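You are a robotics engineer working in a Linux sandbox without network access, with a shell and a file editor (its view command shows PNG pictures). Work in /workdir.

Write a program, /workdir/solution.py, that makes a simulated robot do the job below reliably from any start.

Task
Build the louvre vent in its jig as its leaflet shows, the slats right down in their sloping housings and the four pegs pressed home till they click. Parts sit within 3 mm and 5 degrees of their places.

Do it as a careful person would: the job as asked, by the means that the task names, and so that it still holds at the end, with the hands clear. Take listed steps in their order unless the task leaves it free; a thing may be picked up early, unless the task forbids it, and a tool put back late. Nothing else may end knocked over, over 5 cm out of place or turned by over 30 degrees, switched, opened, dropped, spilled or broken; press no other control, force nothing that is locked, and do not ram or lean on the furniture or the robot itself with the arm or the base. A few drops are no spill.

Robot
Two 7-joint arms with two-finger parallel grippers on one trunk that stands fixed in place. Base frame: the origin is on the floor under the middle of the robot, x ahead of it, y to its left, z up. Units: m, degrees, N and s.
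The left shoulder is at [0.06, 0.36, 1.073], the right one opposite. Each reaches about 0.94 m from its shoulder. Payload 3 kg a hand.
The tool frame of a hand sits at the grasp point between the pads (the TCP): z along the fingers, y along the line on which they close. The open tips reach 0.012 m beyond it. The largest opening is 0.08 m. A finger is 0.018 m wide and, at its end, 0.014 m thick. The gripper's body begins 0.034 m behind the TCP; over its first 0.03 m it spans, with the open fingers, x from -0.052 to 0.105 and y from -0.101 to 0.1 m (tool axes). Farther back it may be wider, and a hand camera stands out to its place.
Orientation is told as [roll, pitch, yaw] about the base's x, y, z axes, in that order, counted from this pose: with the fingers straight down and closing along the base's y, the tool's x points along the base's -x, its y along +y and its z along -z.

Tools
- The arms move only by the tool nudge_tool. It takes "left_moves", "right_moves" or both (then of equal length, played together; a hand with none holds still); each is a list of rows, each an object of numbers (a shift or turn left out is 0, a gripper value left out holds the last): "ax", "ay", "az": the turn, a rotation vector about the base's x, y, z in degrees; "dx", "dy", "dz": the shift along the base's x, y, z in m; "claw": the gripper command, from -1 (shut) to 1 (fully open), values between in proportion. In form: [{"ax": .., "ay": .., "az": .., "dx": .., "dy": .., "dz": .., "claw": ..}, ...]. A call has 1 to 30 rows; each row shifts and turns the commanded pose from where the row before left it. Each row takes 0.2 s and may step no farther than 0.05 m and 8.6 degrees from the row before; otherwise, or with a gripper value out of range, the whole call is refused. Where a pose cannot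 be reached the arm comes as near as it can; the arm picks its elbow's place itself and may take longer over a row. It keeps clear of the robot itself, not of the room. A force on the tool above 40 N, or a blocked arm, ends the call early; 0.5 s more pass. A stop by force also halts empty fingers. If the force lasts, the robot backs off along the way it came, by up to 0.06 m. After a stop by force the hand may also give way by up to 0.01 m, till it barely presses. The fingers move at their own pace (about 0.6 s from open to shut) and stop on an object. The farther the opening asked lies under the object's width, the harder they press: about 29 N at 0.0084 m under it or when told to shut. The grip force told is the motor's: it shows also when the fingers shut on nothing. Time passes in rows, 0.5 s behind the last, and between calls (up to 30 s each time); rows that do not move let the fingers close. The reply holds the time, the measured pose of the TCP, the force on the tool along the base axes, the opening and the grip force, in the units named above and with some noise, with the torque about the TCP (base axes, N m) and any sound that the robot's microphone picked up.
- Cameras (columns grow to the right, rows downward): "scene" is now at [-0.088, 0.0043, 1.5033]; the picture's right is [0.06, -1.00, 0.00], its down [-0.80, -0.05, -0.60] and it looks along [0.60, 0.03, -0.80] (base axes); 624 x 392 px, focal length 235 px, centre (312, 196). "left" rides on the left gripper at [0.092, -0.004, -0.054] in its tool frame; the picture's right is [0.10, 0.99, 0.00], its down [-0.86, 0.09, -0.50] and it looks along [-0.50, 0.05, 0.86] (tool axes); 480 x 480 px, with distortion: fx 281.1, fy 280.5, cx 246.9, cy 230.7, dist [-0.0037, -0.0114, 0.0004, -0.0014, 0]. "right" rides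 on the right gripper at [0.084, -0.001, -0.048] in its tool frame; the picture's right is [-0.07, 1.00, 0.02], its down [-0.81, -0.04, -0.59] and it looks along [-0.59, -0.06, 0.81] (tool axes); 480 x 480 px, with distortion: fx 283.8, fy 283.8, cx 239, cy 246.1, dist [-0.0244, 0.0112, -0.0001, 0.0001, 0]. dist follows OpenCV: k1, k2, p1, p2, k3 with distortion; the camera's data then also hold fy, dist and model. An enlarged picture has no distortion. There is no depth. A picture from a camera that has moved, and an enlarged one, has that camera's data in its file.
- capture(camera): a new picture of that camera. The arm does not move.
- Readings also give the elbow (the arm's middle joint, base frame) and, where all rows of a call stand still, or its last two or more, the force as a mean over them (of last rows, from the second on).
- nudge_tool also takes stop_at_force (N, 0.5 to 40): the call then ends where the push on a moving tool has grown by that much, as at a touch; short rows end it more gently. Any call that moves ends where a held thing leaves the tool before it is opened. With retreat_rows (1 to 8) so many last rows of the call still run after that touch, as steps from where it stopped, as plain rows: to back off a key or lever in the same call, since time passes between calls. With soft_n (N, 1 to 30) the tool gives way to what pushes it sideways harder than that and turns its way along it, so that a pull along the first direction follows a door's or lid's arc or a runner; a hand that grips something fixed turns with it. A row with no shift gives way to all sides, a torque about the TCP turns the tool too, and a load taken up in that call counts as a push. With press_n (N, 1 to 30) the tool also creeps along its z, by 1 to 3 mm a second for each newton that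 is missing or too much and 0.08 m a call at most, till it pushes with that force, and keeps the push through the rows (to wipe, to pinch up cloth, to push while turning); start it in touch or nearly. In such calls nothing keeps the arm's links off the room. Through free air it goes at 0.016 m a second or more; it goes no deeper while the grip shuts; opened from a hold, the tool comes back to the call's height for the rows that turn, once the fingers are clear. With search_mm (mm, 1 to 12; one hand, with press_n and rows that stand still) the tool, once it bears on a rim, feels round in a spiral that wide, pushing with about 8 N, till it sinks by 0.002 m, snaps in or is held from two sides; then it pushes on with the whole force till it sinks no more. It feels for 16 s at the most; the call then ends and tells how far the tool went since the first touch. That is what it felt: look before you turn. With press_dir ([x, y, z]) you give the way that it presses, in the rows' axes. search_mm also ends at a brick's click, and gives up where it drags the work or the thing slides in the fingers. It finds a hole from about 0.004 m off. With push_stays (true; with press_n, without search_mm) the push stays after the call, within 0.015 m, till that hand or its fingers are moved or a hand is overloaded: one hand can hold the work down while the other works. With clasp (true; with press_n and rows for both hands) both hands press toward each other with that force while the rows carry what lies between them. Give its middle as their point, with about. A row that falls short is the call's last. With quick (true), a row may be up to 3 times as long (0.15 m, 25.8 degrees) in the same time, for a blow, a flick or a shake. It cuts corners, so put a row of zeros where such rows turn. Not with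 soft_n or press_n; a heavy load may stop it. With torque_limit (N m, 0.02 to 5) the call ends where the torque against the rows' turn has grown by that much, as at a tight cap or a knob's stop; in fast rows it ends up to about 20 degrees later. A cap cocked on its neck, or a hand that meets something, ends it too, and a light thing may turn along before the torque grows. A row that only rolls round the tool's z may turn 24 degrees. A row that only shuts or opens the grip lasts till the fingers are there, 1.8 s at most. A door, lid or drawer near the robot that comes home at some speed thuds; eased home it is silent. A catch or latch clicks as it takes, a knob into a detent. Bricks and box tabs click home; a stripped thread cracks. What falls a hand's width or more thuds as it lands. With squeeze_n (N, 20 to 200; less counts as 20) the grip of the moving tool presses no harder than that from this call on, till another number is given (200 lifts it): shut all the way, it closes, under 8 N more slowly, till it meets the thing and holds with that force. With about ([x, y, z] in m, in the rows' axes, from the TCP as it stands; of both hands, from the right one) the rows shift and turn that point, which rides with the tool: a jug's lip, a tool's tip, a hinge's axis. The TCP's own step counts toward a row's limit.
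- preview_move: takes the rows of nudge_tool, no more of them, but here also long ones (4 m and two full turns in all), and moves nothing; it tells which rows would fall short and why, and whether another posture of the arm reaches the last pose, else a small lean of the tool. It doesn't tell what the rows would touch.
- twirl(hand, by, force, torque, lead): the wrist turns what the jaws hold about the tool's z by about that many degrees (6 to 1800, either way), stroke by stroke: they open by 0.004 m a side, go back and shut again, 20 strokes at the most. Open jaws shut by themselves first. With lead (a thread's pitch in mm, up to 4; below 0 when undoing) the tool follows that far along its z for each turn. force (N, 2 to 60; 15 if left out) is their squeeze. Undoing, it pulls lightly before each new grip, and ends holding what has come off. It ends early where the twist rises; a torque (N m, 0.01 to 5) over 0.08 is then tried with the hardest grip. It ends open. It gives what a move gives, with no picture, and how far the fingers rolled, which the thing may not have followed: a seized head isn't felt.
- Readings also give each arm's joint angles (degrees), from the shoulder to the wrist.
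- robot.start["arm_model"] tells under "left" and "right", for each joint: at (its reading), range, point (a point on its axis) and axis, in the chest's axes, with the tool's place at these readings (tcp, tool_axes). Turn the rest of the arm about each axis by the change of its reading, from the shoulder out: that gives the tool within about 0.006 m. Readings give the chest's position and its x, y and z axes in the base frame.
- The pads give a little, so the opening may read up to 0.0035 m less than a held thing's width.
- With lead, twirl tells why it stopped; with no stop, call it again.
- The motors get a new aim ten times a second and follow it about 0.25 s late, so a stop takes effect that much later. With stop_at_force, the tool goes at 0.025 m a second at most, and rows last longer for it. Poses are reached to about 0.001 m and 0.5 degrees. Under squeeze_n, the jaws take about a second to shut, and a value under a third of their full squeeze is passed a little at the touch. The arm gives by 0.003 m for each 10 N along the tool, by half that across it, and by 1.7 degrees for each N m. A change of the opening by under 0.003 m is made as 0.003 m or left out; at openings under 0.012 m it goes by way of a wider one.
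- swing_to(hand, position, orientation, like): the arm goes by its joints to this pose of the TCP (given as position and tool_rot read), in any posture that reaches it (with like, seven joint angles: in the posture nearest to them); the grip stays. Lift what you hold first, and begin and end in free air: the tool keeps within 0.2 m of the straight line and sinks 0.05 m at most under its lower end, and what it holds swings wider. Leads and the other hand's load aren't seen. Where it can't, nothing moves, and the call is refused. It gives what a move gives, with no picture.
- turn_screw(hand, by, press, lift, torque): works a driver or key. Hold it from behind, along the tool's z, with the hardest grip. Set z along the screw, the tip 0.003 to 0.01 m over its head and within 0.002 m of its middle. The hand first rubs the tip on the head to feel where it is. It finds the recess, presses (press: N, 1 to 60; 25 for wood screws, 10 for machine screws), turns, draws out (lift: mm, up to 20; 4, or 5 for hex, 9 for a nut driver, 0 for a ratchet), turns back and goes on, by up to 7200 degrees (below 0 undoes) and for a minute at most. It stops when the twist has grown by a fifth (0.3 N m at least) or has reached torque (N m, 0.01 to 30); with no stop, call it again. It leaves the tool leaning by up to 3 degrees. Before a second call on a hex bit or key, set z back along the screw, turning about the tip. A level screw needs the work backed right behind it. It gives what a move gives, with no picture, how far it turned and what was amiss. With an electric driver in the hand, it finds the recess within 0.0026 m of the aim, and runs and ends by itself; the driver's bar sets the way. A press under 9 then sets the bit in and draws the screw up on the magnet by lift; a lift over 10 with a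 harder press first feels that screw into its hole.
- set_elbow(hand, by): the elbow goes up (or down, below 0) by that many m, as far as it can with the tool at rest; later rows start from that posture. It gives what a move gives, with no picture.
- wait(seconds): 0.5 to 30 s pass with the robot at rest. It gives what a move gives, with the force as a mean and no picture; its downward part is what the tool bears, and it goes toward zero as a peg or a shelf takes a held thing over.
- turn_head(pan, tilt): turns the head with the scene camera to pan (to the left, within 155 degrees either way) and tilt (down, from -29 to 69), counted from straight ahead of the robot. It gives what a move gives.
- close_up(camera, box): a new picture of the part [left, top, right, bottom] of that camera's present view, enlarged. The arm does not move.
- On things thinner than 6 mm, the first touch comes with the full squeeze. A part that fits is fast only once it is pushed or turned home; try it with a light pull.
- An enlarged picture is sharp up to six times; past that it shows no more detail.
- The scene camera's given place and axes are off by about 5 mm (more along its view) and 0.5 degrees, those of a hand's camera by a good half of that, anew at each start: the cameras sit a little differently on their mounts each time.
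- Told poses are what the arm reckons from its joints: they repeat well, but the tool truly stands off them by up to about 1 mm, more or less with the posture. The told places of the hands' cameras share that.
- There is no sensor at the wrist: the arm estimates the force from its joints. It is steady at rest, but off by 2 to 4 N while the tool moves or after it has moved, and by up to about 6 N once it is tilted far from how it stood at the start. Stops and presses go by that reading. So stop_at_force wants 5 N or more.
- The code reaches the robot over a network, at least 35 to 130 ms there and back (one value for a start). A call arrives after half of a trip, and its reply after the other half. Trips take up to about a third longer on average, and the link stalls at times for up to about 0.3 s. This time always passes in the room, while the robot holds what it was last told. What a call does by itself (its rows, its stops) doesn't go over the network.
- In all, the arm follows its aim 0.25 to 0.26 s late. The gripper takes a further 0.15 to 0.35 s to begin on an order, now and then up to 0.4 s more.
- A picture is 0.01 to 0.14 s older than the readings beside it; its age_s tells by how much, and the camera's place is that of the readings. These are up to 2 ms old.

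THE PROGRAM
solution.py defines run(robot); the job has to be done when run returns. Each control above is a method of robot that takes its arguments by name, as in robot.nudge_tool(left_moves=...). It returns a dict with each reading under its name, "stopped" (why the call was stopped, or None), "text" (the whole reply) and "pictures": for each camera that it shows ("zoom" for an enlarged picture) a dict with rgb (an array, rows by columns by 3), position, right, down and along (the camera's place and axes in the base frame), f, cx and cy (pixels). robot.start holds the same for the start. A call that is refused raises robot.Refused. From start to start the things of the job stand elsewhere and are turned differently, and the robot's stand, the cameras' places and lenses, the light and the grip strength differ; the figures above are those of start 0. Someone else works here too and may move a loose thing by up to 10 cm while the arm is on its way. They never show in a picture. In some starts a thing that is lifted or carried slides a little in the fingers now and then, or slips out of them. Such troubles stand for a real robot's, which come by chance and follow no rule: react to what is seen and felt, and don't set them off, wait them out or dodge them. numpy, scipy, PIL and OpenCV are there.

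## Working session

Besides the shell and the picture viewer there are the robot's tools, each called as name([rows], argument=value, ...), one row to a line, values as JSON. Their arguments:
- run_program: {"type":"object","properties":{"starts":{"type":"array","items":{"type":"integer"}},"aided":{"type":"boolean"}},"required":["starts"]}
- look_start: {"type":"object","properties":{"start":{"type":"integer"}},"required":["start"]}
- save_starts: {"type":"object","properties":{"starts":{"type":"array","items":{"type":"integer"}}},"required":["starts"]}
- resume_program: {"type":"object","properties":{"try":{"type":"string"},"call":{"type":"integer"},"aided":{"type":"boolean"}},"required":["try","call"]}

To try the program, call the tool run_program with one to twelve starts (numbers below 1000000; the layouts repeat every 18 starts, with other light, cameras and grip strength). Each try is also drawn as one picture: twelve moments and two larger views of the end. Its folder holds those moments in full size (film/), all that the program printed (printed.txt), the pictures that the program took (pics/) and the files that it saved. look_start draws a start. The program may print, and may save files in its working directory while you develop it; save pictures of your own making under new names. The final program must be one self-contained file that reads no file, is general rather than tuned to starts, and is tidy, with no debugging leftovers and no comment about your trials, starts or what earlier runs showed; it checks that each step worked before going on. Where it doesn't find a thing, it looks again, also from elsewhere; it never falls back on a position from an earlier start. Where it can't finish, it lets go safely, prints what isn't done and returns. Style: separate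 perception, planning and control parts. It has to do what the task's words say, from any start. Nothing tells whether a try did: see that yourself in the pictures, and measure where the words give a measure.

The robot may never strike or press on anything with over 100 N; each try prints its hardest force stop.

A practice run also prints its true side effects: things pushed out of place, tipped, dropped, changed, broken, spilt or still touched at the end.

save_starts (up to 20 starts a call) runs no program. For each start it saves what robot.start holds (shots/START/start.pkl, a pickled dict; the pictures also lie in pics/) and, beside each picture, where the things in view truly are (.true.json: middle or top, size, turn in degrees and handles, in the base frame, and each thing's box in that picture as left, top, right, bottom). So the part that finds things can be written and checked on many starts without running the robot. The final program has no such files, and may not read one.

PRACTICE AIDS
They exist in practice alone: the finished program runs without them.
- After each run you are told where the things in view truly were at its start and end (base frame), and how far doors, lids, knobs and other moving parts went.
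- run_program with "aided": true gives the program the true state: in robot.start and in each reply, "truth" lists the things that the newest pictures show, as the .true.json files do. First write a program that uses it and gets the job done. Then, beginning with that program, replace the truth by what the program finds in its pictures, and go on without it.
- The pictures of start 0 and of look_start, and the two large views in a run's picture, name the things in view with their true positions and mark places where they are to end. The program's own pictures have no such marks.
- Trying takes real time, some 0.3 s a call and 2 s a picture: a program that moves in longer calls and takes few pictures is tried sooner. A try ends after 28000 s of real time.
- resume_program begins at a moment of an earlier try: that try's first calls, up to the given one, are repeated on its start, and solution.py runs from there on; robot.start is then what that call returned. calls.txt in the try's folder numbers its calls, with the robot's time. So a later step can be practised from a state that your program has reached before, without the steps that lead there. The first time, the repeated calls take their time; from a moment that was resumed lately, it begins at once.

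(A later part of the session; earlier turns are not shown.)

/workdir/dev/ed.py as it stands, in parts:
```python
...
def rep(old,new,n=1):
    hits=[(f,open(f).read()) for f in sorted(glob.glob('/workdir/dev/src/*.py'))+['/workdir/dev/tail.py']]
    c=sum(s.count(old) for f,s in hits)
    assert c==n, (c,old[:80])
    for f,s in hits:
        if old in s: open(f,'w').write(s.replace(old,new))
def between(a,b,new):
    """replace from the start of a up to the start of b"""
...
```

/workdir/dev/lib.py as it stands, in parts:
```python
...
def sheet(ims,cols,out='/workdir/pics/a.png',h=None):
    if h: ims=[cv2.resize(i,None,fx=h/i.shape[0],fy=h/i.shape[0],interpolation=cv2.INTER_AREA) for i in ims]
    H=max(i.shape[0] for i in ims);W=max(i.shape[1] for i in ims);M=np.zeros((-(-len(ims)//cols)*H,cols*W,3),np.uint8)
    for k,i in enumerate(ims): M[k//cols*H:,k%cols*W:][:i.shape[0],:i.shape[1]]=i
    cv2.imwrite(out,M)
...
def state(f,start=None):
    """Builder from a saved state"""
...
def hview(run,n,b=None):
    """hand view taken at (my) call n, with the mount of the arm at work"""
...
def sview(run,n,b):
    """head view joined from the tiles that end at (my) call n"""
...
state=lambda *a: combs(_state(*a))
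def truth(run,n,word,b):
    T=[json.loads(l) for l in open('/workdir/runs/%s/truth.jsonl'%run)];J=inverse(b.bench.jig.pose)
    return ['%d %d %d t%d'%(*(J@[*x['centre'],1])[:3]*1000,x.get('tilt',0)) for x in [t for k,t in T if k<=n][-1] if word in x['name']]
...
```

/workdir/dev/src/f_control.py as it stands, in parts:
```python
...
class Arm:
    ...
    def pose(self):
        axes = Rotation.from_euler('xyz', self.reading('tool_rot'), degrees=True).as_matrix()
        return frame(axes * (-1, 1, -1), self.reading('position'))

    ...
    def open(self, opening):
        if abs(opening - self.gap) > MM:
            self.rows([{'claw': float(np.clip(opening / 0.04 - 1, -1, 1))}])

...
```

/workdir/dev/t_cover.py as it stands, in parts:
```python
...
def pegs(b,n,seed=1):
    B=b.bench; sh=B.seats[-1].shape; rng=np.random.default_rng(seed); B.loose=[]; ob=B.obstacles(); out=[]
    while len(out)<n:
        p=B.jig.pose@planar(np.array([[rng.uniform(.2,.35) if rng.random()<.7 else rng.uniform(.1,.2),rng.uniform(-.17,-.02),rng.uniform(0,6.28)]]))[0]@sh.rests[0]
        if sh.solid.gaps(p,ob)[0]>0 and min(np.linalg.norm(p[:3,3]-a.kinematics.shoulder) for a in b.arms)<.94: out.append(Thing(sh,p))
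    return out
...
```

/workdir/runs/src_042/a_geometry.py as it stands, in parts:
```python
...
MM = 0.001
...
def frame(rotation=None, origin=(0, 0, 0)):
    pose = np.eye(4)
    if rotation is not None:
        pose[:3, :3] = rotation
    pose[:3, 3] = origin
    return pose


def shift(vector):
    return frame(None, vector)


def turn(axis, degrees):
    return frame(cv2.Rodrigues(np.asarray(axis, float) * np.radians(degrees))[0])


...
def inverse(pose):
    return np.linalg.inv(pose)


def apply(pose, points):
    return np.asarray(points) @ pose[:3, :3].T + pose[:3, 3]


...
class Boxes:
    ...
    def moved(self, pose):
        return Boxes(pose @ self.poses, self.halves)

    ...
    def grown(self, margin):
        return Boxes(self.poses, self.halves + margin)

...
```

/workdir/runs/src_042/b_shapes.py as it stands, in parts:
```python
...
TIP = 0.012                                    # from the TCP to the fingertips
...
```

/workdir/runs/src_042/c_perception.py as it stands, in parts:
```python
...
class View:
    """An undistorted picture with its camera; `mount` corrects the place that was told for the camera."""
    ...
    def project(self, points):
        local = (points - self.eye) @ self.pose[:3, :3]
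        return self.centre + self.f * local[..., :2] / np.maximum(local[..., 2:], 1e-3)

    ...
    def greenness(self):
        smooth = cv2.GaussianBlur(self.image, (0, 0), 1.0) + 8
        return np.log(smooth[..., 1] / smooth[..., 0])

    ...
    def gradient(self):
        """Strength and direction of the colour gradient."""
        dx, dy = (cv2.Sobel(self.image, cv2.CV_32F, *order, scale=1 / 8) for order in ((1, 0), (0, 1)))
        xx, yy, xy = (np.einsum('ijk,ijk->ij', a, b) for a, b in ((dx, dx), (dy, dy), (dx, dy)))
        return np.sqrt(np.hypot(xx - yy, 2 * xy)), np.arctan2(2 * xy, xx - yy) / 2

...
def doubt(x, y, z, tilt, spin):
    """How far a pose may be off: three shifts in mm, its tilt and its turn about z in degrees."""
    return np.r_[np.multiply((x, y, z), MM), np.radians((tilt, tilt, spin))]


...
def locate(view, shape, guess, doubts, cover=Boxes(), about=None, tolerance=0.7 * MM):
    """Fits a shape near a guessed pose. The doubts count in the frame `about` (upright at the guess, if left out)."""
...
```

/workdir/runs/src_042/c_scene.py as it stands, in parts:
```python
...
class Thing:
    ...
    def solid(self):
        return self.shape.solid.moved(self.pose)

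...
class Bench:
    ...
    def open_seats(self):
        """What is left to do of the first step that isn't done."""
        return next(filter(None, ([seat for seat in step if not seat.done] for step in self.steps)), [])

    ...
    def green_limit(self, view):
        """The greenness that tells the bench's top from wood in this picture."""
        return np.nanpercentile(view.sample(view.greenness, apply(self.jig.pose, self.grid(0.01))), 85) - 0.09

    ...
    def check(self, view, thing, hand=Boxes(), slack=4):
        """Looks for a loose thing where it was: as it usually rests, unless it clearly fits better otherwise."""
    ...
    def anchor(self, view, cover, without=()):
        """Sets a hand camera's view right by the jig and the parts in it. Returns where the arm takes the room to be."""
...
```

```bash
cd /workdir && dev/T 044_start12 stile 80 150; dev/R <<'E'
import json
run='044_start12';b=state(S(run,80));J=inverse(b.bench.jig.pose)
T=[json.loads(l) for l in open('/workdir/runs/%s/truth.jsonl'%run)]
for n,t in T:
    if n in (89,92,96,105,114,123,132,141):
        p=J@np.array(t[-1]['poses'][0]); print(n,p[:3,3]*1000,np.degrees(np.arcsin(p[2,:2])),t[-1]['gaps'][0])
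sheet([V(run,n) for n in (92,96,141)],3)
E
```

```text
#88 stile -121 0 20 y-179 t0; #89 stile -121 0 90 y-179 t1; #90 stile -73 0 81 y0 t6; #91 stile -73 0 82 y0 t6; #93 stile -75 0 57 y0 t6; #94 stile -75 0 47 y0 t6; #97 stile -74 -1 46 y0 t6; #98 stile -76 0 42 y0 t5; #101 stile -76 0 57 y0 t5; #102 stile -75 1 59 y0 t5; #103 stile -75 0 47 y0 t5; #104 stile -75 0 48 y0 t5; #106 stile -75 0 45 y0 t5; #107 stile -74 -1 42 y0 t5; #110 stile -73 -1 58 y0 t5; #111 stile -74 0 58 y0 t4; #115 stile -74 0 45 y0 t4; #116 stile -72 -1 42 y0 t4; #119 stile -72 -1 57 y0 t4; #120 stile -73 0 58 y0 t3; #121 stile -74 0 48 y0 t3; #124 stile -75 0 45 y0 t2; #125 stile -75 0 43 y0 t2; #126 stile -76 0 43 y0 t2; #128 stile -76 0 56 y0 t2; #129 stile -74 0 57 y0 t2; #130 stile -74 0 47 y0 t2; #133 stile -73 0 46 y0 t2; #134 stile -72 0 36 y0 t2; #135 stile -72 0 37 y0 t2; #137 stile -72 0 56 y0 t1; #138 stile -72 0 57 y0 t0; #139 stile -74 0 47 y0 t1; #140 stile -74 0 47 y0 t0; #142 stile -73 -1 44 y0 t0; #146 stile -72 -1 57 y0 t2; #147 stile -72 -1 89 y0 t2; #148 stile -179 -30 90 y0 t0; #149 stile -179 -29 90 y0 t0
89 [-120.211   -0.619  115.051] [-0.492 -6.795] 0.0224
92 [-71.004   0.005 107.255] [-0.208 -0.004] 0.0224
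96 [-73.498   0.145  72.955] [-0.208 -0.005] 0.0224
105 [-73.824  -0.338  73.255] [-1.308 -0.204] 0.0224
114 [-73.525  -0.354  73.555] [-1.308 -0.304] 0.0221
123 [-73.136  -0.575  73.355] [-2.908 -0.704] 0.0221
132 [-73.336  -0.565  72.955] [-3.008 -1.303] 0.0221
141 [-73.841  -0.637  72.955] [-1.408 -1.504] 0.0221
```

View /workdir/pics/a.png

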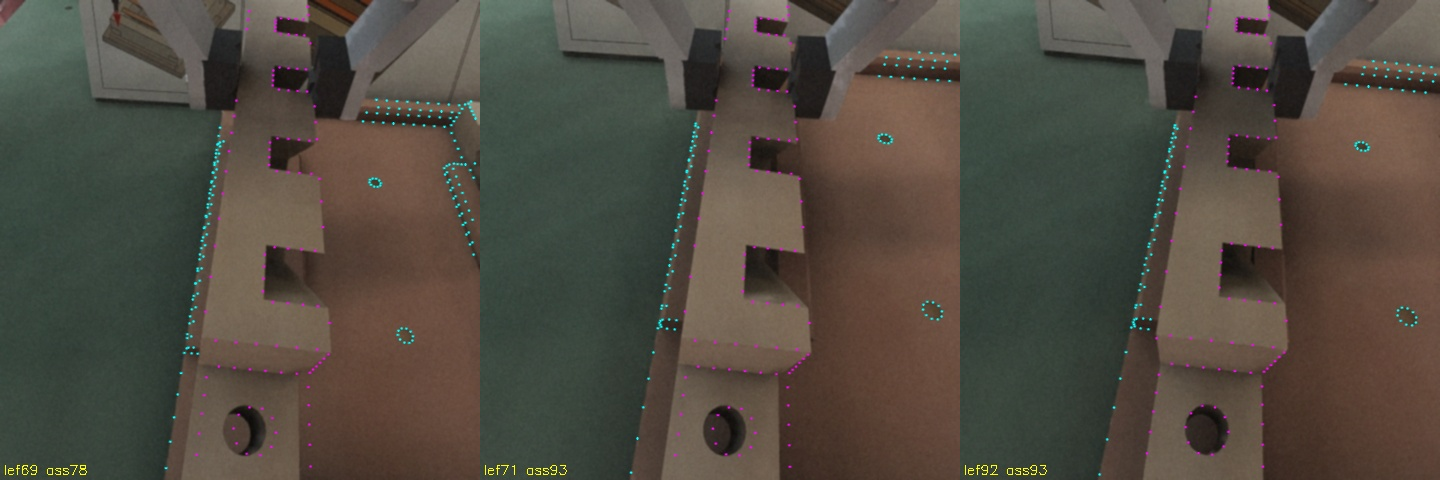

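```bash
cd /workdir && grep -H "PLAN" runs/0[34]*/log.txt | grep -v " s0 " | grep -v " peg " | sed -e 's/runs.//; s/.log.txt//; s/\.0\b//g; s/, / /g' | cut -c1-150 | tail -30
```

```text
040_start14:#276 PLAN 2s left slat [0.21 0.09] -> slat 3 cost 5.87 grip [11 0 21] w8 s12 tilts [1 40] rise 13
040_start14:#592 PLAN 1s right slat [-0.32 -0.12] -> [-0.24 -0.13] cost 5.45 grip [0 19 -0] w37 s19 tilts [28 0] rise 0
040_start14:#619 PLAN 1s right slat [-0.31 -0.11] -> [-0.14 0.01] cost 5.56 grip [-0 21 -0] w37 s12 tilts [28 0] rise 0
040_start14:#693 PLAN 1s right slat [-0.31 -0.11] -> [-0.14 -0.05] cost 6.67 grip [-0 21 0] w37 s12 tilts [28 0] rise 0
040_start14:#729 PLAN 0s right slat [-0.33 -0.03] -> slat 1 cost 5.29 grip [25 0 24] w8 s13 tilts [34 40] rise 3
044_start12:#80 PLAN 1s left left stile [-0.12 -0] -> left stile cost 3.16 grip [0 -0 24] w22 s7 tilts [0 0] rise 0
044_start17:#303 PLAN 1s left slat [0.22 0.09] -> slat 1 cost 4.78 grip [33 0 21] w7 s13 tilts [0 40] rise 3
```

```bash
cd /workdir && W=150 dev/L 12 'PLAN.*peg|SETBACK|take_in|peg felt' | tail -32; W=170 dev/L 5 | grep -B14 -A8 "proud" | head -50
```

```text
#571 take_in 6s missing {'peg': 2}
#574 take_in 9s missing {'peg': 2}
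#577 take_in 2s missing {'peg': 2}
#580 take_in 5s missing {'peg': 2}
#583 take_in 7s missing {'peg': 2}
#586 take_in 6s missing {'peg': 2}
#589 take_in 6s missing {'peg': 2}
#592 take_in 9s missing {'peg': 2}
#595 take_in 2s missing {'peg': 2}
#598 take_in 4s missing {'peg': 2}
#598 SETBACK there is no way to bring a part to the front right peg
#603 take_in 23s missing {}
#603 PLAN 12s left peg [0.02 -0.17] -> [0.25 -0.13] cost -8.9 grip [-8 0 21] w14 s0 tilts [42 35] rise 0 RAKE [239.47 -135.87] [-67.25 -25.72]
#633 take_in 4s missing {'peg': 1}
#636 take_in 5s missing {'peg': 1}
#639 take_in 5s missing {'peg': 1}
#642 take_in 5s missing {'peg': 1}
#645 take_in 9s missing {'peg': 1}
#648 take_in 2s missing {'peg': 1}
#651 take_in 4s missing {'peg': 1}
#651 PLAN 0s left peg [0.02 -0.16] -> front right peg cost 1.54 grip [-8 0 21] w14 s0 tilts [42 43] rise 19
front right peg felt 0 seen 0.4
#691 take_in 4s missing {'peg': 1}
#694 take_in 5s missing {'peg': 1}
#697 take_in 5s missing {'peg': 1}
#700 take_in 9s missing {'peg': 1}
#703 take_in 3s missing {'peg': 1}
#706 take_in 5s missing {'peg': 1}
#706 SETBACK there is no way to bring a part to the front left peg
#711 take_in 19s missing {}
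#711 PLAN 0s left peg [0.22 -0.15] -> front left peg cost 2.56 grip [-7 0 20] w14 s0 tilts [15 69] rise 19
front left peg felt 2.1 seen 1.1
 #620 inspect front right peg [65 86] out 0.03 [-0.2 0.5 0 -0.8 -0.4 0]
front right peg felt 1.9 seen 0
#620 PLAN 0s left peg [0.23 -0.17] -> front left peg cost 2.72 grip [-7 0 19] w14 s0 tilts [15 69] rise 18
 #633 take 0.92 [-0.4 -0.3 -0.5 0.5 0.1 -0.1] gap 12.9
 #637 sight [] [73] drift [-0.7 -0.7 -1.5] at [0.7 0 45.3 -0.3 0.2 0.1] F [-2 2 2]
 #641 sight [] [72] drift [-0.6 -0.5 -1.2] at [0 0 21.5 0.3 -0.2 0.1] F [-2 3 4]
 #645 sight [] [74] drift [-0.5 -0.8 -1.5] at [0 0.1 6.4 -0.2 0 -0.2] F [-1 3 6]
 #653 inspect front left peg [71 82] out 17.99 [-0.6 -0.1 18 0.9 -0.7 0]
  pressed 16.45 [-2.3 0.9 17.1] 0
  pressed 15.55 [-6.4 4 29.8] 0
  pressed 15.25 [-6.5 4.1 29.7] 0
  pressed 13.45 [-6.3 4.6 26.4] 0
 #664 inspect front left peg [74 84] out 11.07 [-0.9 -0.1 11.1 0.8 -1.7 0]
front left peg felt 13.5 seen 11.1
#664 SETBACK the front left peg still stands 13.5 mm proud
#673 take_in 0s missing {}
 #678 inspect front left peg [77 87] out 10.65 [-0.9 -0.1 10.6 1 -1.4 0]
  pressed 9.64 [-2.7 2.7 17.2] 0
   #683 ['heard: snap']
  pressed 2.04 [-7 5.7 28.5] 1
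 #687 inspect front left peg [76 86] out 2.26 [-0.1 0.2 2.3 -0.6 0.2 0]
front left peg felt 2 seen 2.3
end 1109s real
```

```bash
cd /workdir && W=150 dev/L 12 'PLAN.*peg|SETBACK|take_in|peg felt' | sed -n 3,22p; dev/T 044_start12 peg 0 720 | cut -c1-600; dev/R <<'E'
run='044_start12'
sheet([V(run,n) for n in (571,633,691)],3)
b=state(S(run,603));print(truth(run,571,'peg',b),truth(run,633,'peg',b),truth(run,691,'peg',b))
E
```

```text
#146 SETBACK the left stile does not go in
#160 take_in 32s missing {}
#465 take_in 0s missing {}
#465 PLAN 6s left peg [0.28 -0.1] -> back right peg cost 3.43 grip [-2 0 28] w14 s0 tilts [40 40] rise 19
back right peg felt 0.5 seen 0.1
#502 PLAN 7s right peg [0.11 -0.18] -> back left peg cost 1.82 grip [-8 0 21] w14 s0 tilts [42 42] rise 19
back left peg felt 0.8 seen 0.8
#541 PLAN 6s left peg [0.26 -0.2] -> [0.02 -0.17] cost 7.05 grip [-10 -1 24] w14 s0 tilts [38 38] rise 0
#562 take_in 8s missing {'peg': 1}
#565 take_in 3s missing {'peg': 2}
#568 take_in 5s missing {'peg': 2}
#571 take_in 6s missing {'peg': 2}
#574 take_in 9s missing {'peg': 2}
#577 take_in 2s missing {'peg': 2}
#580 take_in 5s missing {'peg': 2}
#583 take_in 7s missing {'peg': 2}
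#586 take_in 6s missing {'peg': 2}
#589 take_in 6s missing {'peg': 2}
#592 take_in 9s missing {'peg': 2}
#595 take_in 2s missing {'peg': 2}
#1 peg 112 -180 5 y146 t85 & peg 241 -134 5 y-84 t85 & peg 257 -199 5 y-37 t85 & peg 276 -104 27 y0 t0; #473 peg 277 -103 28 y0 t0; #474 peg 276 -103 98 y0 t0; #475 peg 167 -15 125 y72 t29; #476 peg 71 92 105 y148 t0; #477 peg 71 91 105 y148 t0; #479 peg 70 92 93 y148 t1; #480 peg 71 92 82 y148 t1; #483 peg 71 92 81 y148 t1; #484 peg 71 92 66 y148 t0; #485 peg 71 92 65 y148 t0; #487 peg 71 92 62 y148 t0; #496 peg 71 92 57 y148 t1; #497 peg 72 92 49 y148 t2; #498 peg 72 92 42 y148 t2; #499 peg 70 92 42 y148 t0; #511 peg 112 -180 6 y147 t84; #512 peg 111 -180 77 y147 t84; #513 peg 12 -44 109 y-1
['19 -169 5 t85', '-72 92 42 t0', '241 -134 5 t85', '71 93 42 t0'] ['18 -169 5 t85', '-72 92 42 t0', '223 -152 5 t85', '71 93 42 t0'] ['71 -91 42 t0', '-72 92 42 t0', '223 -152 5 t85', '70 93 42 t0']
```

View /workdir/pics/a.png

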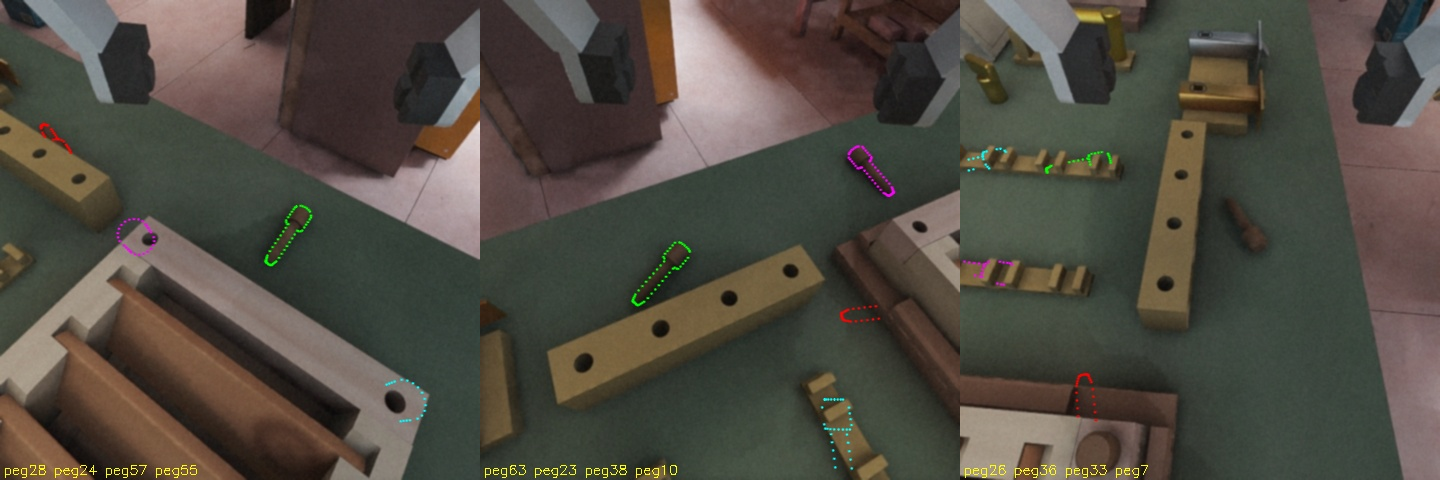

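```bash
cd /workdir && sed -n 1,126p dev/src/c_perception.py; cat /tmp/b.py
```

```text
# ======================================================================================================
# Perception
# ======================================================================================================

class View:
    """An undistorted picture with its camera; `mount` corrects the place that was told for the camera."""

    BINS = 8

    def __init__(self, picture, mount=np.eye(4)):
        axes = Rotation.from_matrix(np.transpose([picture['right'], picture['down'], picture['along']]))
        self.told = frame(axes.as_matrix(), picture['position'])
        self.pose = self.told @ mount
        self.f, self.centre = picture['f'], np.array([picture['cx'], picture['cy']]) - 0.5
        self.image = cv2.GaussianBlur(np.asarray(picture['rgb'], np.float32), (0, 0), 0.7)
        self.size = np.array(self.image.shape[1::-1])
        self.explained = np.zeros((self.BINS, *self.image.shape[:2]), np.uint8)

    @classmethod
    def joined(cls, pictures, mount):
        """One view from enlarged tiles of a camera at rest."""
        first = pictures[0]
        height, width = first['rgb'].shape[:2]
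        centres = np.array([(p['cx'], p['cy']) for p in pictures])
        cx, cy = centres.max(0)
        size = np.ceil(np.ptp(centres, axis=0)).astype(int) + (width, height)
        canvas = np.zeros((size[1], size[0], 3), np.uint8)
        for tile in pictures:
            move = np.array([[1, 0, cx - tile['cx']], [0, 1, cy - tile['cy']]])
            cv2.warpAffine(np.ascontiguousarray(tile['rgb']), move, tuple(size), canvas,
                           cv2.INTER_LINEAR, cv2.BORDER_TRANSPARENT)
        return cls({**first, 'rgb': canvas, 'cx': cx, 'cy': cy}, mount)

    @property
    def eye(self):
        return self.pose[:3, 3]

    def project(self, points):
        local = (points - self.eye) @ self.pose[:3, :3]
        return self.centre + self.f * local[..., :2] / np.maximum(local[..., 2:], 1e-3)

    def contains(self, pixels, border=0):
        return ((pixels >= border) & (pixels <= self.size - 1 - border)).all(-1)

    def sample(self, layer, points):
        """The values of a layer of the picture at points of the room; nan where they are out of view."""
        pixels = self.project(points)
        nearest = np.clip(np.rint(pixels), 0, self.size - 1).astype(int)
        return np.where(self.contains(pixels), layer[nearest[..., 1], nearest[..., 0]], np.nan)

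    def pixel_size(self, point):
        return np.linalg.norm(point - self.eye) / self.f

    def explain(self, segments):
        """Notes the edges of known things: they no longer draw a search, and count less in a fit."""
        vars(self).pop('edge_distance', None)
        for start, end in self.project(segments):
            running = np.arctan2(*(end - start)[::-1]) / np.pi * self.BINS
            for layer in (int(running // 1) + np.arange(2)) % self.BINS:
                cv2.line(self.explained[layer], *(np.rint(point).astype(int).tolist() for point in (start, end)), 1, 4)

    def is_explained(self, pixels, normals):
        running = np.rint((np.arctan2(normals[:, 1], normals[:, 0]) / np.pi + 0.5) * self.BINS).astype(int)
        columns, rows = np.clip(np.rint(pixels), 0, self.size - 1).astype(int).T
        return self.explained[running % self.BINS, rows, columns]

    @cached_property
    def greenness(self):
        smooth = cv2.GaussianBlur(self.image, (0, 0), 1.0) + 8
        return np.log(smooth[..., 1] / smooth[..., 0])

    @cached_property
    def gradient(self):
        """Strength and direction of the colour gradient."""
        dx, dy = (cv2.Sobel(self.image, cv2.CV_32F, *order, scale=1 / 8) for order in ((1, 0), (0, 1)))
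        xx, yy, xy = (np.einsum('ijk,ijk->ij', a, b) for a, b in ((dx, dx), (dy, dy), (dx, dy)))
        return np.sqrt(np.hypot(xx - yy, 2 * xy)), np.arctan2(2 * xy, xx - yy) / 2

    @cached_property
    def grain(self):
        """The gradient that noise and texture alone give."""
        strength = self.gradient[0][::3, ::3]
        return max(0.35, float(np.percentile(strength[strength > 0], 35)))

    @cached_property
    def edge_distance(self):
        """For each direction, the distance in pixels to the nearest edge that runs that way."""
        strength, direction = self.gradient
        level = np.minimum(strength / self.grain, 300) * 100
        edges = cv2.Canny((level * np.cos(direction)).astype(np.int16), (level * np.sin(direction)).astype(np.int16),
                          350, 650, L2gradient=True) > 0
        rows, columns = np.nonzero(edges)
        running = (direction[rows, columns] / np.pi + 0.5) * self.BINS
        layers = np.ones((self.BINS,) + edges.shape, np.uint8)
        for spill in (-0.3, 0.3):
            layers[np.rint(running + spill).astype(int) % self.BINS, rows, columns] = 0
        return np.stack([cv2.distanceTransform(layer, cv2.DIST_L2, 3) for layer in layers | self.explained])

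    def edges_across(self, pixels, normals, reach):
        """Looks along each normal: the offsets of the gradient's peaks, and how clear they are (0 for no peak)."""
        steps = np.arange(-reach - 1, reach + 1.01, 0.5)
        along = normals[:, ::-1] * (1, -1)
        profile = 0
        for aside in (-1.6, -0.8, 0, 0.8, 1.6):
            grid = ((pixels + along * aside)[:, None] + normals[:, None] * steps[:, None]).astype(np.float32)
            profile = profile + cv2.remap(self.image, grid, None, cv2.INTER_CUBIC, None, cv2.BORDER_REPLICATE) / 5
        slope = np.linalg.norm(profile[:, 2:] - profile[:, :-2], axis=2) / self.grain
        before, here, after = slope[:, :-2], slope[:, 1:-1], slope[:, 2:]
        offsets = steps[2:-2] + 0.25 * np.clip((before - after) / (before - 2 * here + after - 1e-6), -1, 1)
        worth = 1 - 0.5 * self.is_explained(pixels, normals)[:, None]
        return offsets, (here > before) * (here >= after) * np.clip((here - 2) / 4, 0, 1) * worth


@dataclass
class Sighting:
    """A shape fitted to a view: `score` is the share of its edges that were found where they belong."""
    shape: Shape
    pose: np.ndarray
    score: float = 0.0
    shown: np.ndarray = ()


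def best_of(sightings):
    return max(sightings, key=lambda seen: seen.score)


for L in (7,5,12,14,10,11,0,1,2,9,3,8):
    r=[os.path.basename(d) for d in sorted(glob.glob('/workdir/runs/02[0-59]*_start%d'%L))][-1]
    f=first(r); b=state(f); B=b.bench; v=sview(r,int(f.split('/s')[-1][:-4]),b);old=B.loose
    B.loose=[];B.holders=[];t=time.time();B.take_in(v);H=inverse(B.jig.pose)
    print(r,'%.0fs'%(time.time()-t),{s.name:n for s,n in B.missing().items()},[(apply(H@h.pose,X*.05*B.scale)*1000).round().tolist() for h in B.holding('rack')],len(old),[round(min(distance(t.pose,o.pose) for o in old)*1000) for t in B.loose])
```

```bash
cd /workdir && dev/R <<'E'
run='044_start12';b=state(S(run,603));B=b.bench
ims=[]
for n,p in ((571,(.019,-.169,.006)),(633,(.223,-.152,.006)),(691,(.223,-.152,.006))):
    v=hview(run,n,b);q=v.project(apply(B.jig.pose,p)).astype(int)
    print(n,'grain',v.grain,'green',B.green_limit(v),'peg',v.image[q[1],q[0]],v.greenness[q[1],q[0]],'bench',v.image[q[1]+25,q[0]+35],v.greenness[q[1]+25,q[0]+35], 'std',v.image[q[1]+20:q[1]+30,q[0]+30:q[0]+40].std((0,1)))
    c=lambda a:cv2.resize(np.clip(a[q[1]-50:q[1]+50,q[0]-50:q[0]+50],0,255).astype(np.uint8),None,fx=3,fy=3)
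    g=lambda a:np.dstack([a]*3)
    ims+=[c(v.image[...,::-1]*2),c(g(v.gradient[0]/v.grain*30)),c(g(v.greenness*400+128))]
    r=v.image[q[1]+20:q[1]+40,q[0]+30:q[0]+50];r=r-cv2.GaussianBlur(r,(0,0),3);print(np.cov(r.reshape(-1,3).T))
sheet(ims,3)
E
```

```text
571 grain 1.6714688539505005 green 0.05780022 peg [76.612 62.805 49.203] -0.18730177 bench [60.976 69.91  62.073] 0.121485956 std [1.414 1.328 1.539]
[[1.378 1.008 1.081]
 [1.008 1.248 0.989]
 [1.081 0.989 1.418]]
633 grain 1.636507272720337 green 0.05560346 peg [46.201 35.193 29.878] -0.21698584 bench [57.54  65.234 57.11 ] 0.11768448 std [1.582 1.689 1.597]
[[1.681 1.389 1.308]
 [1.389 1.896 1.373]
 [1.308 1.373 1.72 ]]
691 grain 1.6046011447906494 green 0.04330255 peg [52.463 38.84  32.75 ] -0.24247411 bench [40.821 44.214 39.043] 0.06503711 std [2.936 3.146 2.405]
[[94.249 74.454 49.077]
 [74.454 59.959 39.88 ]
 [49.077 39.88  28.112]]
```

View /workdir/pics/a.png

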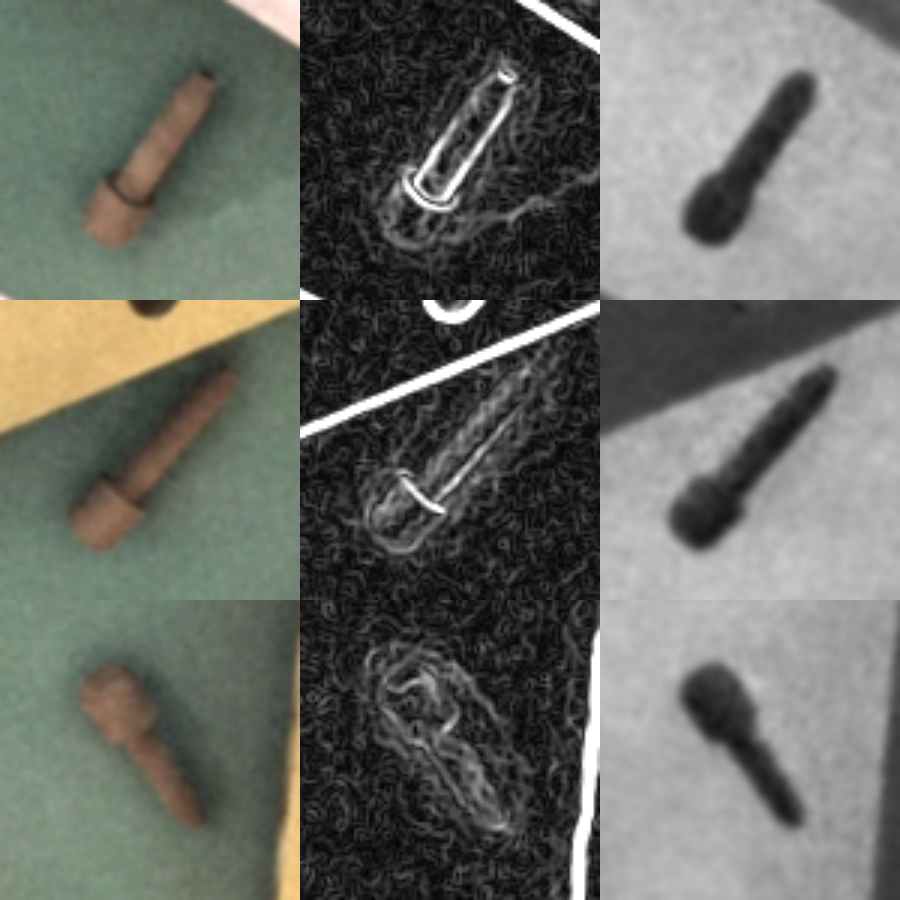

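```bash
cd /workdir && cp -r dev/src runs/src_047 && cd dev && cat ed.py && python3 - <<'E'
from ed import *
rep('''        self.image = cv2.GaussianBlur(np.asarray(picture['rgb'], np.float32), (0, 0), 0.7)
''','''        self.image = cv2.GaussianBlur(np.asarray(picture['rgb'], np.float32), (0, 0), 0.7)
        self.colours = np.dstack([self.image, self.HUE_WEIGHT * (self.image[..., 1] - self.image[..., 0])])
''')
rep('''    BINS = 8
''','''    BINS = 8
    HUE_WEIGHT = 3.0    # dark wood differs from the bench's green in little but hue
''')
rep("cv2.Sobel(self.image,","cv2.Sobel(self.colours,")
rep("cv2.remap(self.image, grid","cv2.remap(self.colours, grid")
E
cd ..; dev/R <<'E'
run='044_start12';b=state(S(run,603));B=b.bench
b2=state(S(run,711));pegs=[t for t in B.loose if (inverse(B.jig.pose)@t.pose)[0,3]<.1]+[Thing(B.loose[0].shape,b2.bench.loose[0].pose)]
B.loose=pegs
for k in (0,2,3,4,6):
    View.HUE_WEIGHT=k;o=[]
    for n,i in ((571,0),(633,0),(633,1),(691,1),(694,1)):
        v=hview(run,n,b);o.append('%.2f/%.1f'%(B.check(v,pegs[i],v.hand).score,v.grain))
    v=sview(run,711,b);o.append('%.2f/%.1f'%(B.check(v,pegs[1]).score,v.grain))
    print(k,o)
E
```

```text
import glob
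def rep(old,new,n=1):
    hits=[(f,open(f).read()) for f in sorted(glob.glob('/workdir/dev/src/*.py'))+['/workdir/dev/tail.py']]
    c=sum(s.count(old) for f,s in hits)
    assert c==n, (c,old[:80])
    for f,s in hits:
        if old in s: open(f,'w').write(s.replace(old,new))
def between(a,b,new):
    """replace from the start of a up to the start of b"""
    for f in sorted(glob.glob('/workdir/dev/src/*.py'))+['/workdir/dev/tail.py']:
        s=open(f).read()
        if a in s:
            assert s.count(a)==1,a
            i=s.index(a); j=s.index(b,i+1) if b else len(s)
            open(f,'w').write(s[:i]+new+s[j:]); return
    raise KeyError(a)
0 ['0.68/1.7', '0.63/1.6', '0.38/1.6', '0.25/1.6', '0.40/1.7', '0.90/0.7']
2 ['0.82/2.0', '0.76/2.0', '0.61/2.0', '0.68/2.0', '0.66/2.1', '0.81/0.9']
3 ['0.81/2.4', '0.77/2.4', '0.65/2.4', '0.73/2.3', '0.68/2.4', '0.82/1.0']
4 ['0.80/2.8', '0.78/2.8', '0.67/2.8', '0.75/2.7', '0.68/2.9', '0.86/1.2']
6 ['0.77/3.8', '0.77/3.7', '0.69/3.7', '0.76/3.7', '0.67/3.8', '0.89/1.6']
```

```bash
cd /workdir && dev/R <<'E'
run='044_start12';b=state(S(run,603));B=b.bench
b2=state(S(run,711));pegs=[t for t in B.loose if (inverse(B.jig.pose)@t.pose)[0,3]<.1]+[Thing(B.loose[0].shape,b2.bench.loose[0].pose)]
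B.loose=pegs
def mk(v,kind,k,s):
    im=cv2.GaussianBlur(v.image,(0,0),s) if s else v.image
    c=np.log((im[...,1]+8)/(im[...,0]+8))*60 if kind else im[...,1]-im[...,0]
    v.colours=np.dstack([v.image,k*c]).astype(np.float32);return v
for a in ((0,3,1),(0,5,1),(1,3,0),(1,2,1),(1,3,1),(1,4,1),(1,6,1),(1,4,1.6)):
    o=[]
    for n,i in ((571,0),(633,0),(633,1),(691,1),(694,1)):
        v=mk(hview(run,n,b),*a);o.append('%.2f/%.1f'%(B.check(v,pegs[i],v.hand).score,v.grain))
    v=mk(sview(run,711,b),*a);o.append('%.2f/%.1f'%(B.check(v,pegs[1]).score,v.grain))
    print(a,o)
E
```

```text
(0, 3, 1) ['0.86/2.0', '0.79/1.9', '0.67/1.9', '0.74/1.9', '0.70/2.0', '0.81/0.9']
(0, 5, 1) ['0.86/2.4', '0.80/2.4', '0.73/2.4', '0.80/2.3', '0.73/2.4', '0.81/1.1']
(1, 3, 0) ['0.80/2.2', '0.78/2.2', '0.77/2.2', '0.81/2.0', '0.77/2.2', '0.92/0.9']
(1, 2, 1) ['0.86/1.8', '0.83/1.7', '0.73/1.7', '0.77/1.7', '0.70/1.8', '0.87/0.7']
(1, 3, 1) ['0.86/1.9', '0.82/1.8', '0.81/1.8', '0.82/1.8', '0.78/1.9', '0.90/0.8']
(1, 4, 1) ['0.83/2.0', '0.78/2.0', '0.82/2.0', '0.83/1.9', '0.79/2.0', '0.91/0.8']
(1, 6, 1) ['0.74/2.3', '0.70/2.3', '0.80/2.3', '0.83/2.2', '0.79/2.3', '0.90/1.0']
(1, 4, 1.6) ['0.85/1.8', '0.82/1.8', '0.83/1.8', '0.83/1.7', '0.75/1.8', '0.88/0.8']
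```

```bash
cd /workdir/dev && python3 - <<'E'
from ed import *
rep('''        self.colours = np.dstack([self.image, self.HUE_WEIGHT * (self.image[..., 1] - self.image[..., 0])])
''','''        smooth = cv2.GaussianBlur(self.image, (0, 0), 1.0) + 8
        self.greenness = np.log(smooth[..., 1] / smooth[..., 0])
        self.colours = np.dstack([self.image, self.HUE_WEIGHT * self.greenness])
''')
rep("HUE_WEIGHT = 3.0 ","HUE_WEIGHT = 170 ")
between('''    @cached_property
    def greenness''','''    @cached_property
    def gradient''','')
E
cd ..; ls /tmp/*.py | grep -v "/tmp/r[0-9]" ; head -c 700 runs/044_start12/truth.jsonl; nproc
```

```text
/tmp/a.py
/tmp/b.py
/tmp/d.py
/tmp/e.py
/tmp/g.py
/tmp/h.py
/tmp/k.py
/tmp/n.py
/tmp/rs.py
/tmp/t.py
/tmp/t7.py
/tmp/x.py
/tmp/x1.py
/tmp/x2.py
[1, [{"name": "left stile", "centre": [0.494, 0.265, 0.739], "size": [0.023, 0.208, 0.041], "yaw": -176.0, "tilt": 0, "foot_top_z": [0.718, 0.76]}, {"name": "lapped rail", "centre": [0.363, 0.169, 0.739], "size": [0.166, 0.023, 0.041], "yaw": -79.0, "tilt": 0, "foot_top_z": [0.718, 0.76]}, {"name": "right stile", "centre": [0.417, 0.238, 0.739], "size": [0.023, 0.208, 0.041], "yaw": 16.0, "tilt": 0, "foot_top_z": [0.718, 0.76]}, {"name": "lapped rail", "centre": [0.599, 0.1, 0.739], "size": [0.166, 0.023, 0.041], "yaw": 22.0, "tilt": 0, "foot_top_z": [0.718, 0.76]}, {"name": "cedar slat", "centre": [0.825, 0.226, 0.738], "size": [0.144, 0.008, 0.038], "yaw": 0.0, "tilt": 0, "foot_top_z": [0.2
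```

```bash
cd /workdir && cat > /tmp/hue.py <<'E'
import re
for L in (5,6,12,14,15,16,17):
    run='044_start%d'%L;lines=open('/workdir/runs/%s/log.txt'%run).read().split('\n')
    T={n:t for n,t in map(json.loads,open('/workdir/runs/%s/truth.jsonl'%run))};o=[];A=[]
    for i,l in enumerate(lines):
        if ' PLAN ' in l: pn=int(l.split()[0][1:])
        if ' level ' in l and 'sight' in lines[i+1]:
            n=int(lines[i+1].split()[0][1:]);b=state(S(run,pn));B=b.bench;seat=B.open_seats()[0];t=T[max(k for k in T if k<=n)]
            home=B.jig.pose@seat.pose;c=min((np.array(x['centre']) for x in t if 'slat' in x['name']),key=lambda c:np.linalg.norm(c-apply(home,Z*.05)))
            B.loose=[x for x in B.loose if x.shape.name!='slat'];r=[]
            for k in (0,170):
                View.HUE_WEIGHT=k;v=hview(run,n,b);tool=min((np.array(q) for q in t[-1]['poses']),key=lambda q:np.linalg.norm(q[:3,3]-c))
                g=frame(home[:3,:3],c);g=shift(-tool[:3,1]*((c-tool[:3,3])@tool[:3,1]))@g;pads=tool@shift(Z*TIP/3)@turn(X,90)
                s=locate(v,seat.shape,g,doubt(3,.5,.2,.2,.15),v.hand+B.cover(),pads,1.2*MM)
                cover=v.hand+seat.shape.solid.grown(MM).moved(s.pose);d=B.anchor(v,cover)
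                r.append((s.score,(inverse(home)@s.pose)[:3,3]*1000,(inverse(home)@d@home)[:3,3]*1000))
            o.append('%.2f>%.2f x%.2f a%s'%(r[0][0],r[1][0],(r[1][1]-r[0][1])[0],(r[1][2]-r[0][2]).round(1)[:2]))
    print(L,' | '.join(o))
E
dev/R < /tmp/hue.py; (dev/R < /tmp/b.py > /tmp/b.out 2>&1 &)
```

```text
5 0.91>0.92 x-0.00 a[0. 0.] | 0.91>0.92 x0.00 a[0. 0.] | 0.86>0.86 x0.00 a[-0. -0.] | 0.89>0.89 x-0.00 a[-0. -0.]
6 0.93>0.93 x-0.02 a[ 0. -0.] | 0.88>0.88 x0.01 a[ 0. -0.] | 0.84>0.75 x0.68 a[0. 0.] | 0.90>0.90 x0.00 a[-0. -0.] | 0.90>0.90 x0.00 a[ 0. -0.]
12 0.80>0.77 x-0.09 a[-0.  0.] | 0.77>0.76 x-0.07 a[-0. -0.] | 0.84>0.82 x-0.02 a[-0. -0.] | 0.64>0.65 x0.00 a[-0.  0.] | 0.66>0.66 x0.01 a[-0. -0.]
14 0.85>0.84 x0.06 a[-0.  0.] | 0.77>0.77 x0.00 a[-0. -0.] | 0.84>0.84 x-0.00 a[-0.  0.] | 0.82>0.83 x-0.03 a[-0.  0.]
15 0.88>0.88 x0.00 a[-0. -0.] | 0.90>0.90 x-0.00 a[-0. -0.] | 0.88>0.88 x0.02 a[ 0. -0.] | 0.85>0.85 x-0.00 a[-0.  0.]
16 0.87>0.87 x0.00 a[0. 0.] | 0.88>0.88 x-0.03 a[ 0. -0.] | 0.88>0.89 x-0.00 a[-0. -0.] | 0.86>0.86 x0.00 a[ 0. -0.] | 0.87>0.88 x0.00 a[-0. -0.]
17 0.79>0.81 x-0.03 a[-0. -0.] | 0.88>0.88 x-0.00 a[-0. -0.] | 0.83>0.85 x0.02 a[-0. -0.] | 0.77>0.78 x0.01 a[ 0. -0.]
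```

```bash
cd /workdir && sed -e 's/for L in (5,6,12,14,15,16,17)/ims=[]\nfor L in (6,)/' -e 's/^                r.append((s.score/                if len(o)==2: print(n,(inverse(home)@s.pose)[:3,3]*1000,(inverse(home)@g)[:3,3]*1000); ims.append(draw(v,[s])[::-1,::-1])\n                r.append((s.score/' /tmp/hue.py > /tmp/hue2.py; echo "sheet(ims,2,h=720)" >> /tmp/hue2.py; dev/R < /tmp/hue2.py; W=190 dev/L 6 | grep -B16 -A8 "proud" | head -40
```

```text
244 [ 2.412  2.027 50.377] [ 0.333  2.218 49.994]
244 [ 3.093  2.114 50.709] [ 0.333  2.218 49.994]
6 0.93>0.93 x-0.02 a[ 0. -0.] | 0.88>0.88 x0.01 a[ 0. -0.] | 0.84>0.75 x0.68 a[0. 0.] | 0.90>0.90 x0.00 a[-0. -0.] | 0.90>0.90 x0.00 a[ 0. -0.]
#284 PLAN 1s left slat [0.22 0.1] -> [-0.22 -0.05] cost 4.95 grip [-55 0 17] w8 s0 tilts [12 12] rise 0
   #285 swing off [17 2 -1 94 3 50 -25] [8 2 8 94 3 50 -25]
 #296 take 0.8 [1.1 -0.4 0.3 0.3 -0.1 -0.1] gap 7.5
   #302 nudge_tool row 7 (left hand): F changed by as much as was asked; the c []
#304 PLAN 1s left slat [-0.22 -0.05] -> slat 1 cost 2.79 grip [-24 0 18] w8 s0 tilts [24 46] rise 3
 #314 take 0.94 [-0.2 0.7 -0.2 0 0 0] gap 7.5
 #318 sight [90 90 90] [72] drift [0.5 0.4 -0.1] at [-0.1 -0.3 67.7 0.1 0 -0.1] F [0 1 0]
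 #322 level slid [-0.1 -0.1 0.2 0 0 0] gap 7.5
 #325 sight [90 90] [71] drift [0.6 0.6 0] at [0.2 0.3 45.7 0.1 0.1 0] F [1 0 -1]
 #329 sight [64 90] [56] slid [-0.3 -0.1 0 0 4.2 -0.1] drift [0.9 0.1 0.3] at [1.3 0.2 32.4 0.1 -4.7 0.7] F [-1 -1 4]
 #334 level slid [-0.1 0.1 0.2 0 0.1 0.1] gap 7.5
 #337 sight [91 91] [68] drift [0.6 0.1 -0.3] at [0.4 1.2 46.3 0 -0.2 0.2] F [0 -2 -2]
 #341 sight [90 90] [74] drift [0.5 0.1 0] at [0.9 0.1 28.5 0.3 -0.1 0.2] F [0 -1 0]
 #350 inspect slat 1 [70 89] out 1.26 [0.1 0.2 0.7 -2 0.4 0.1]
 #358 inspect slat 1 [69 61] out 3.71 [0.4 0.2 1.1 -0.5 2.1 -0.8]
slat 1 felt -0.4 seen 3.7
#358 SETBACK the slat 1 still stands 3.7 mm proud
#366 take_in 0s missing {}
 #369 inspect slat 1 [71 87] out 0.74 [0.5 0.2 0.4 -1.8 0.2 0]
 #377 inspect slat 1 [69 61] out 2.53 [1.3 -0.2 0.2 -0.7 1.8 -0.5]
slat 1 felt -0.2 seen 2.5
#377 PLAN 2s right rail [0.05 -0.19] -> back rail cost 2.41 grip [0 0 22] w22 s0 tilts [0 3] rise 16
   #387 nudge_tool row 4 (right hand): the held thing left the tool; the comma []
 #387 take 0.93 [0.1 -0.2 0.3 0 0 0] gap 0
#387 SETBACK the rail did not come up freely
```

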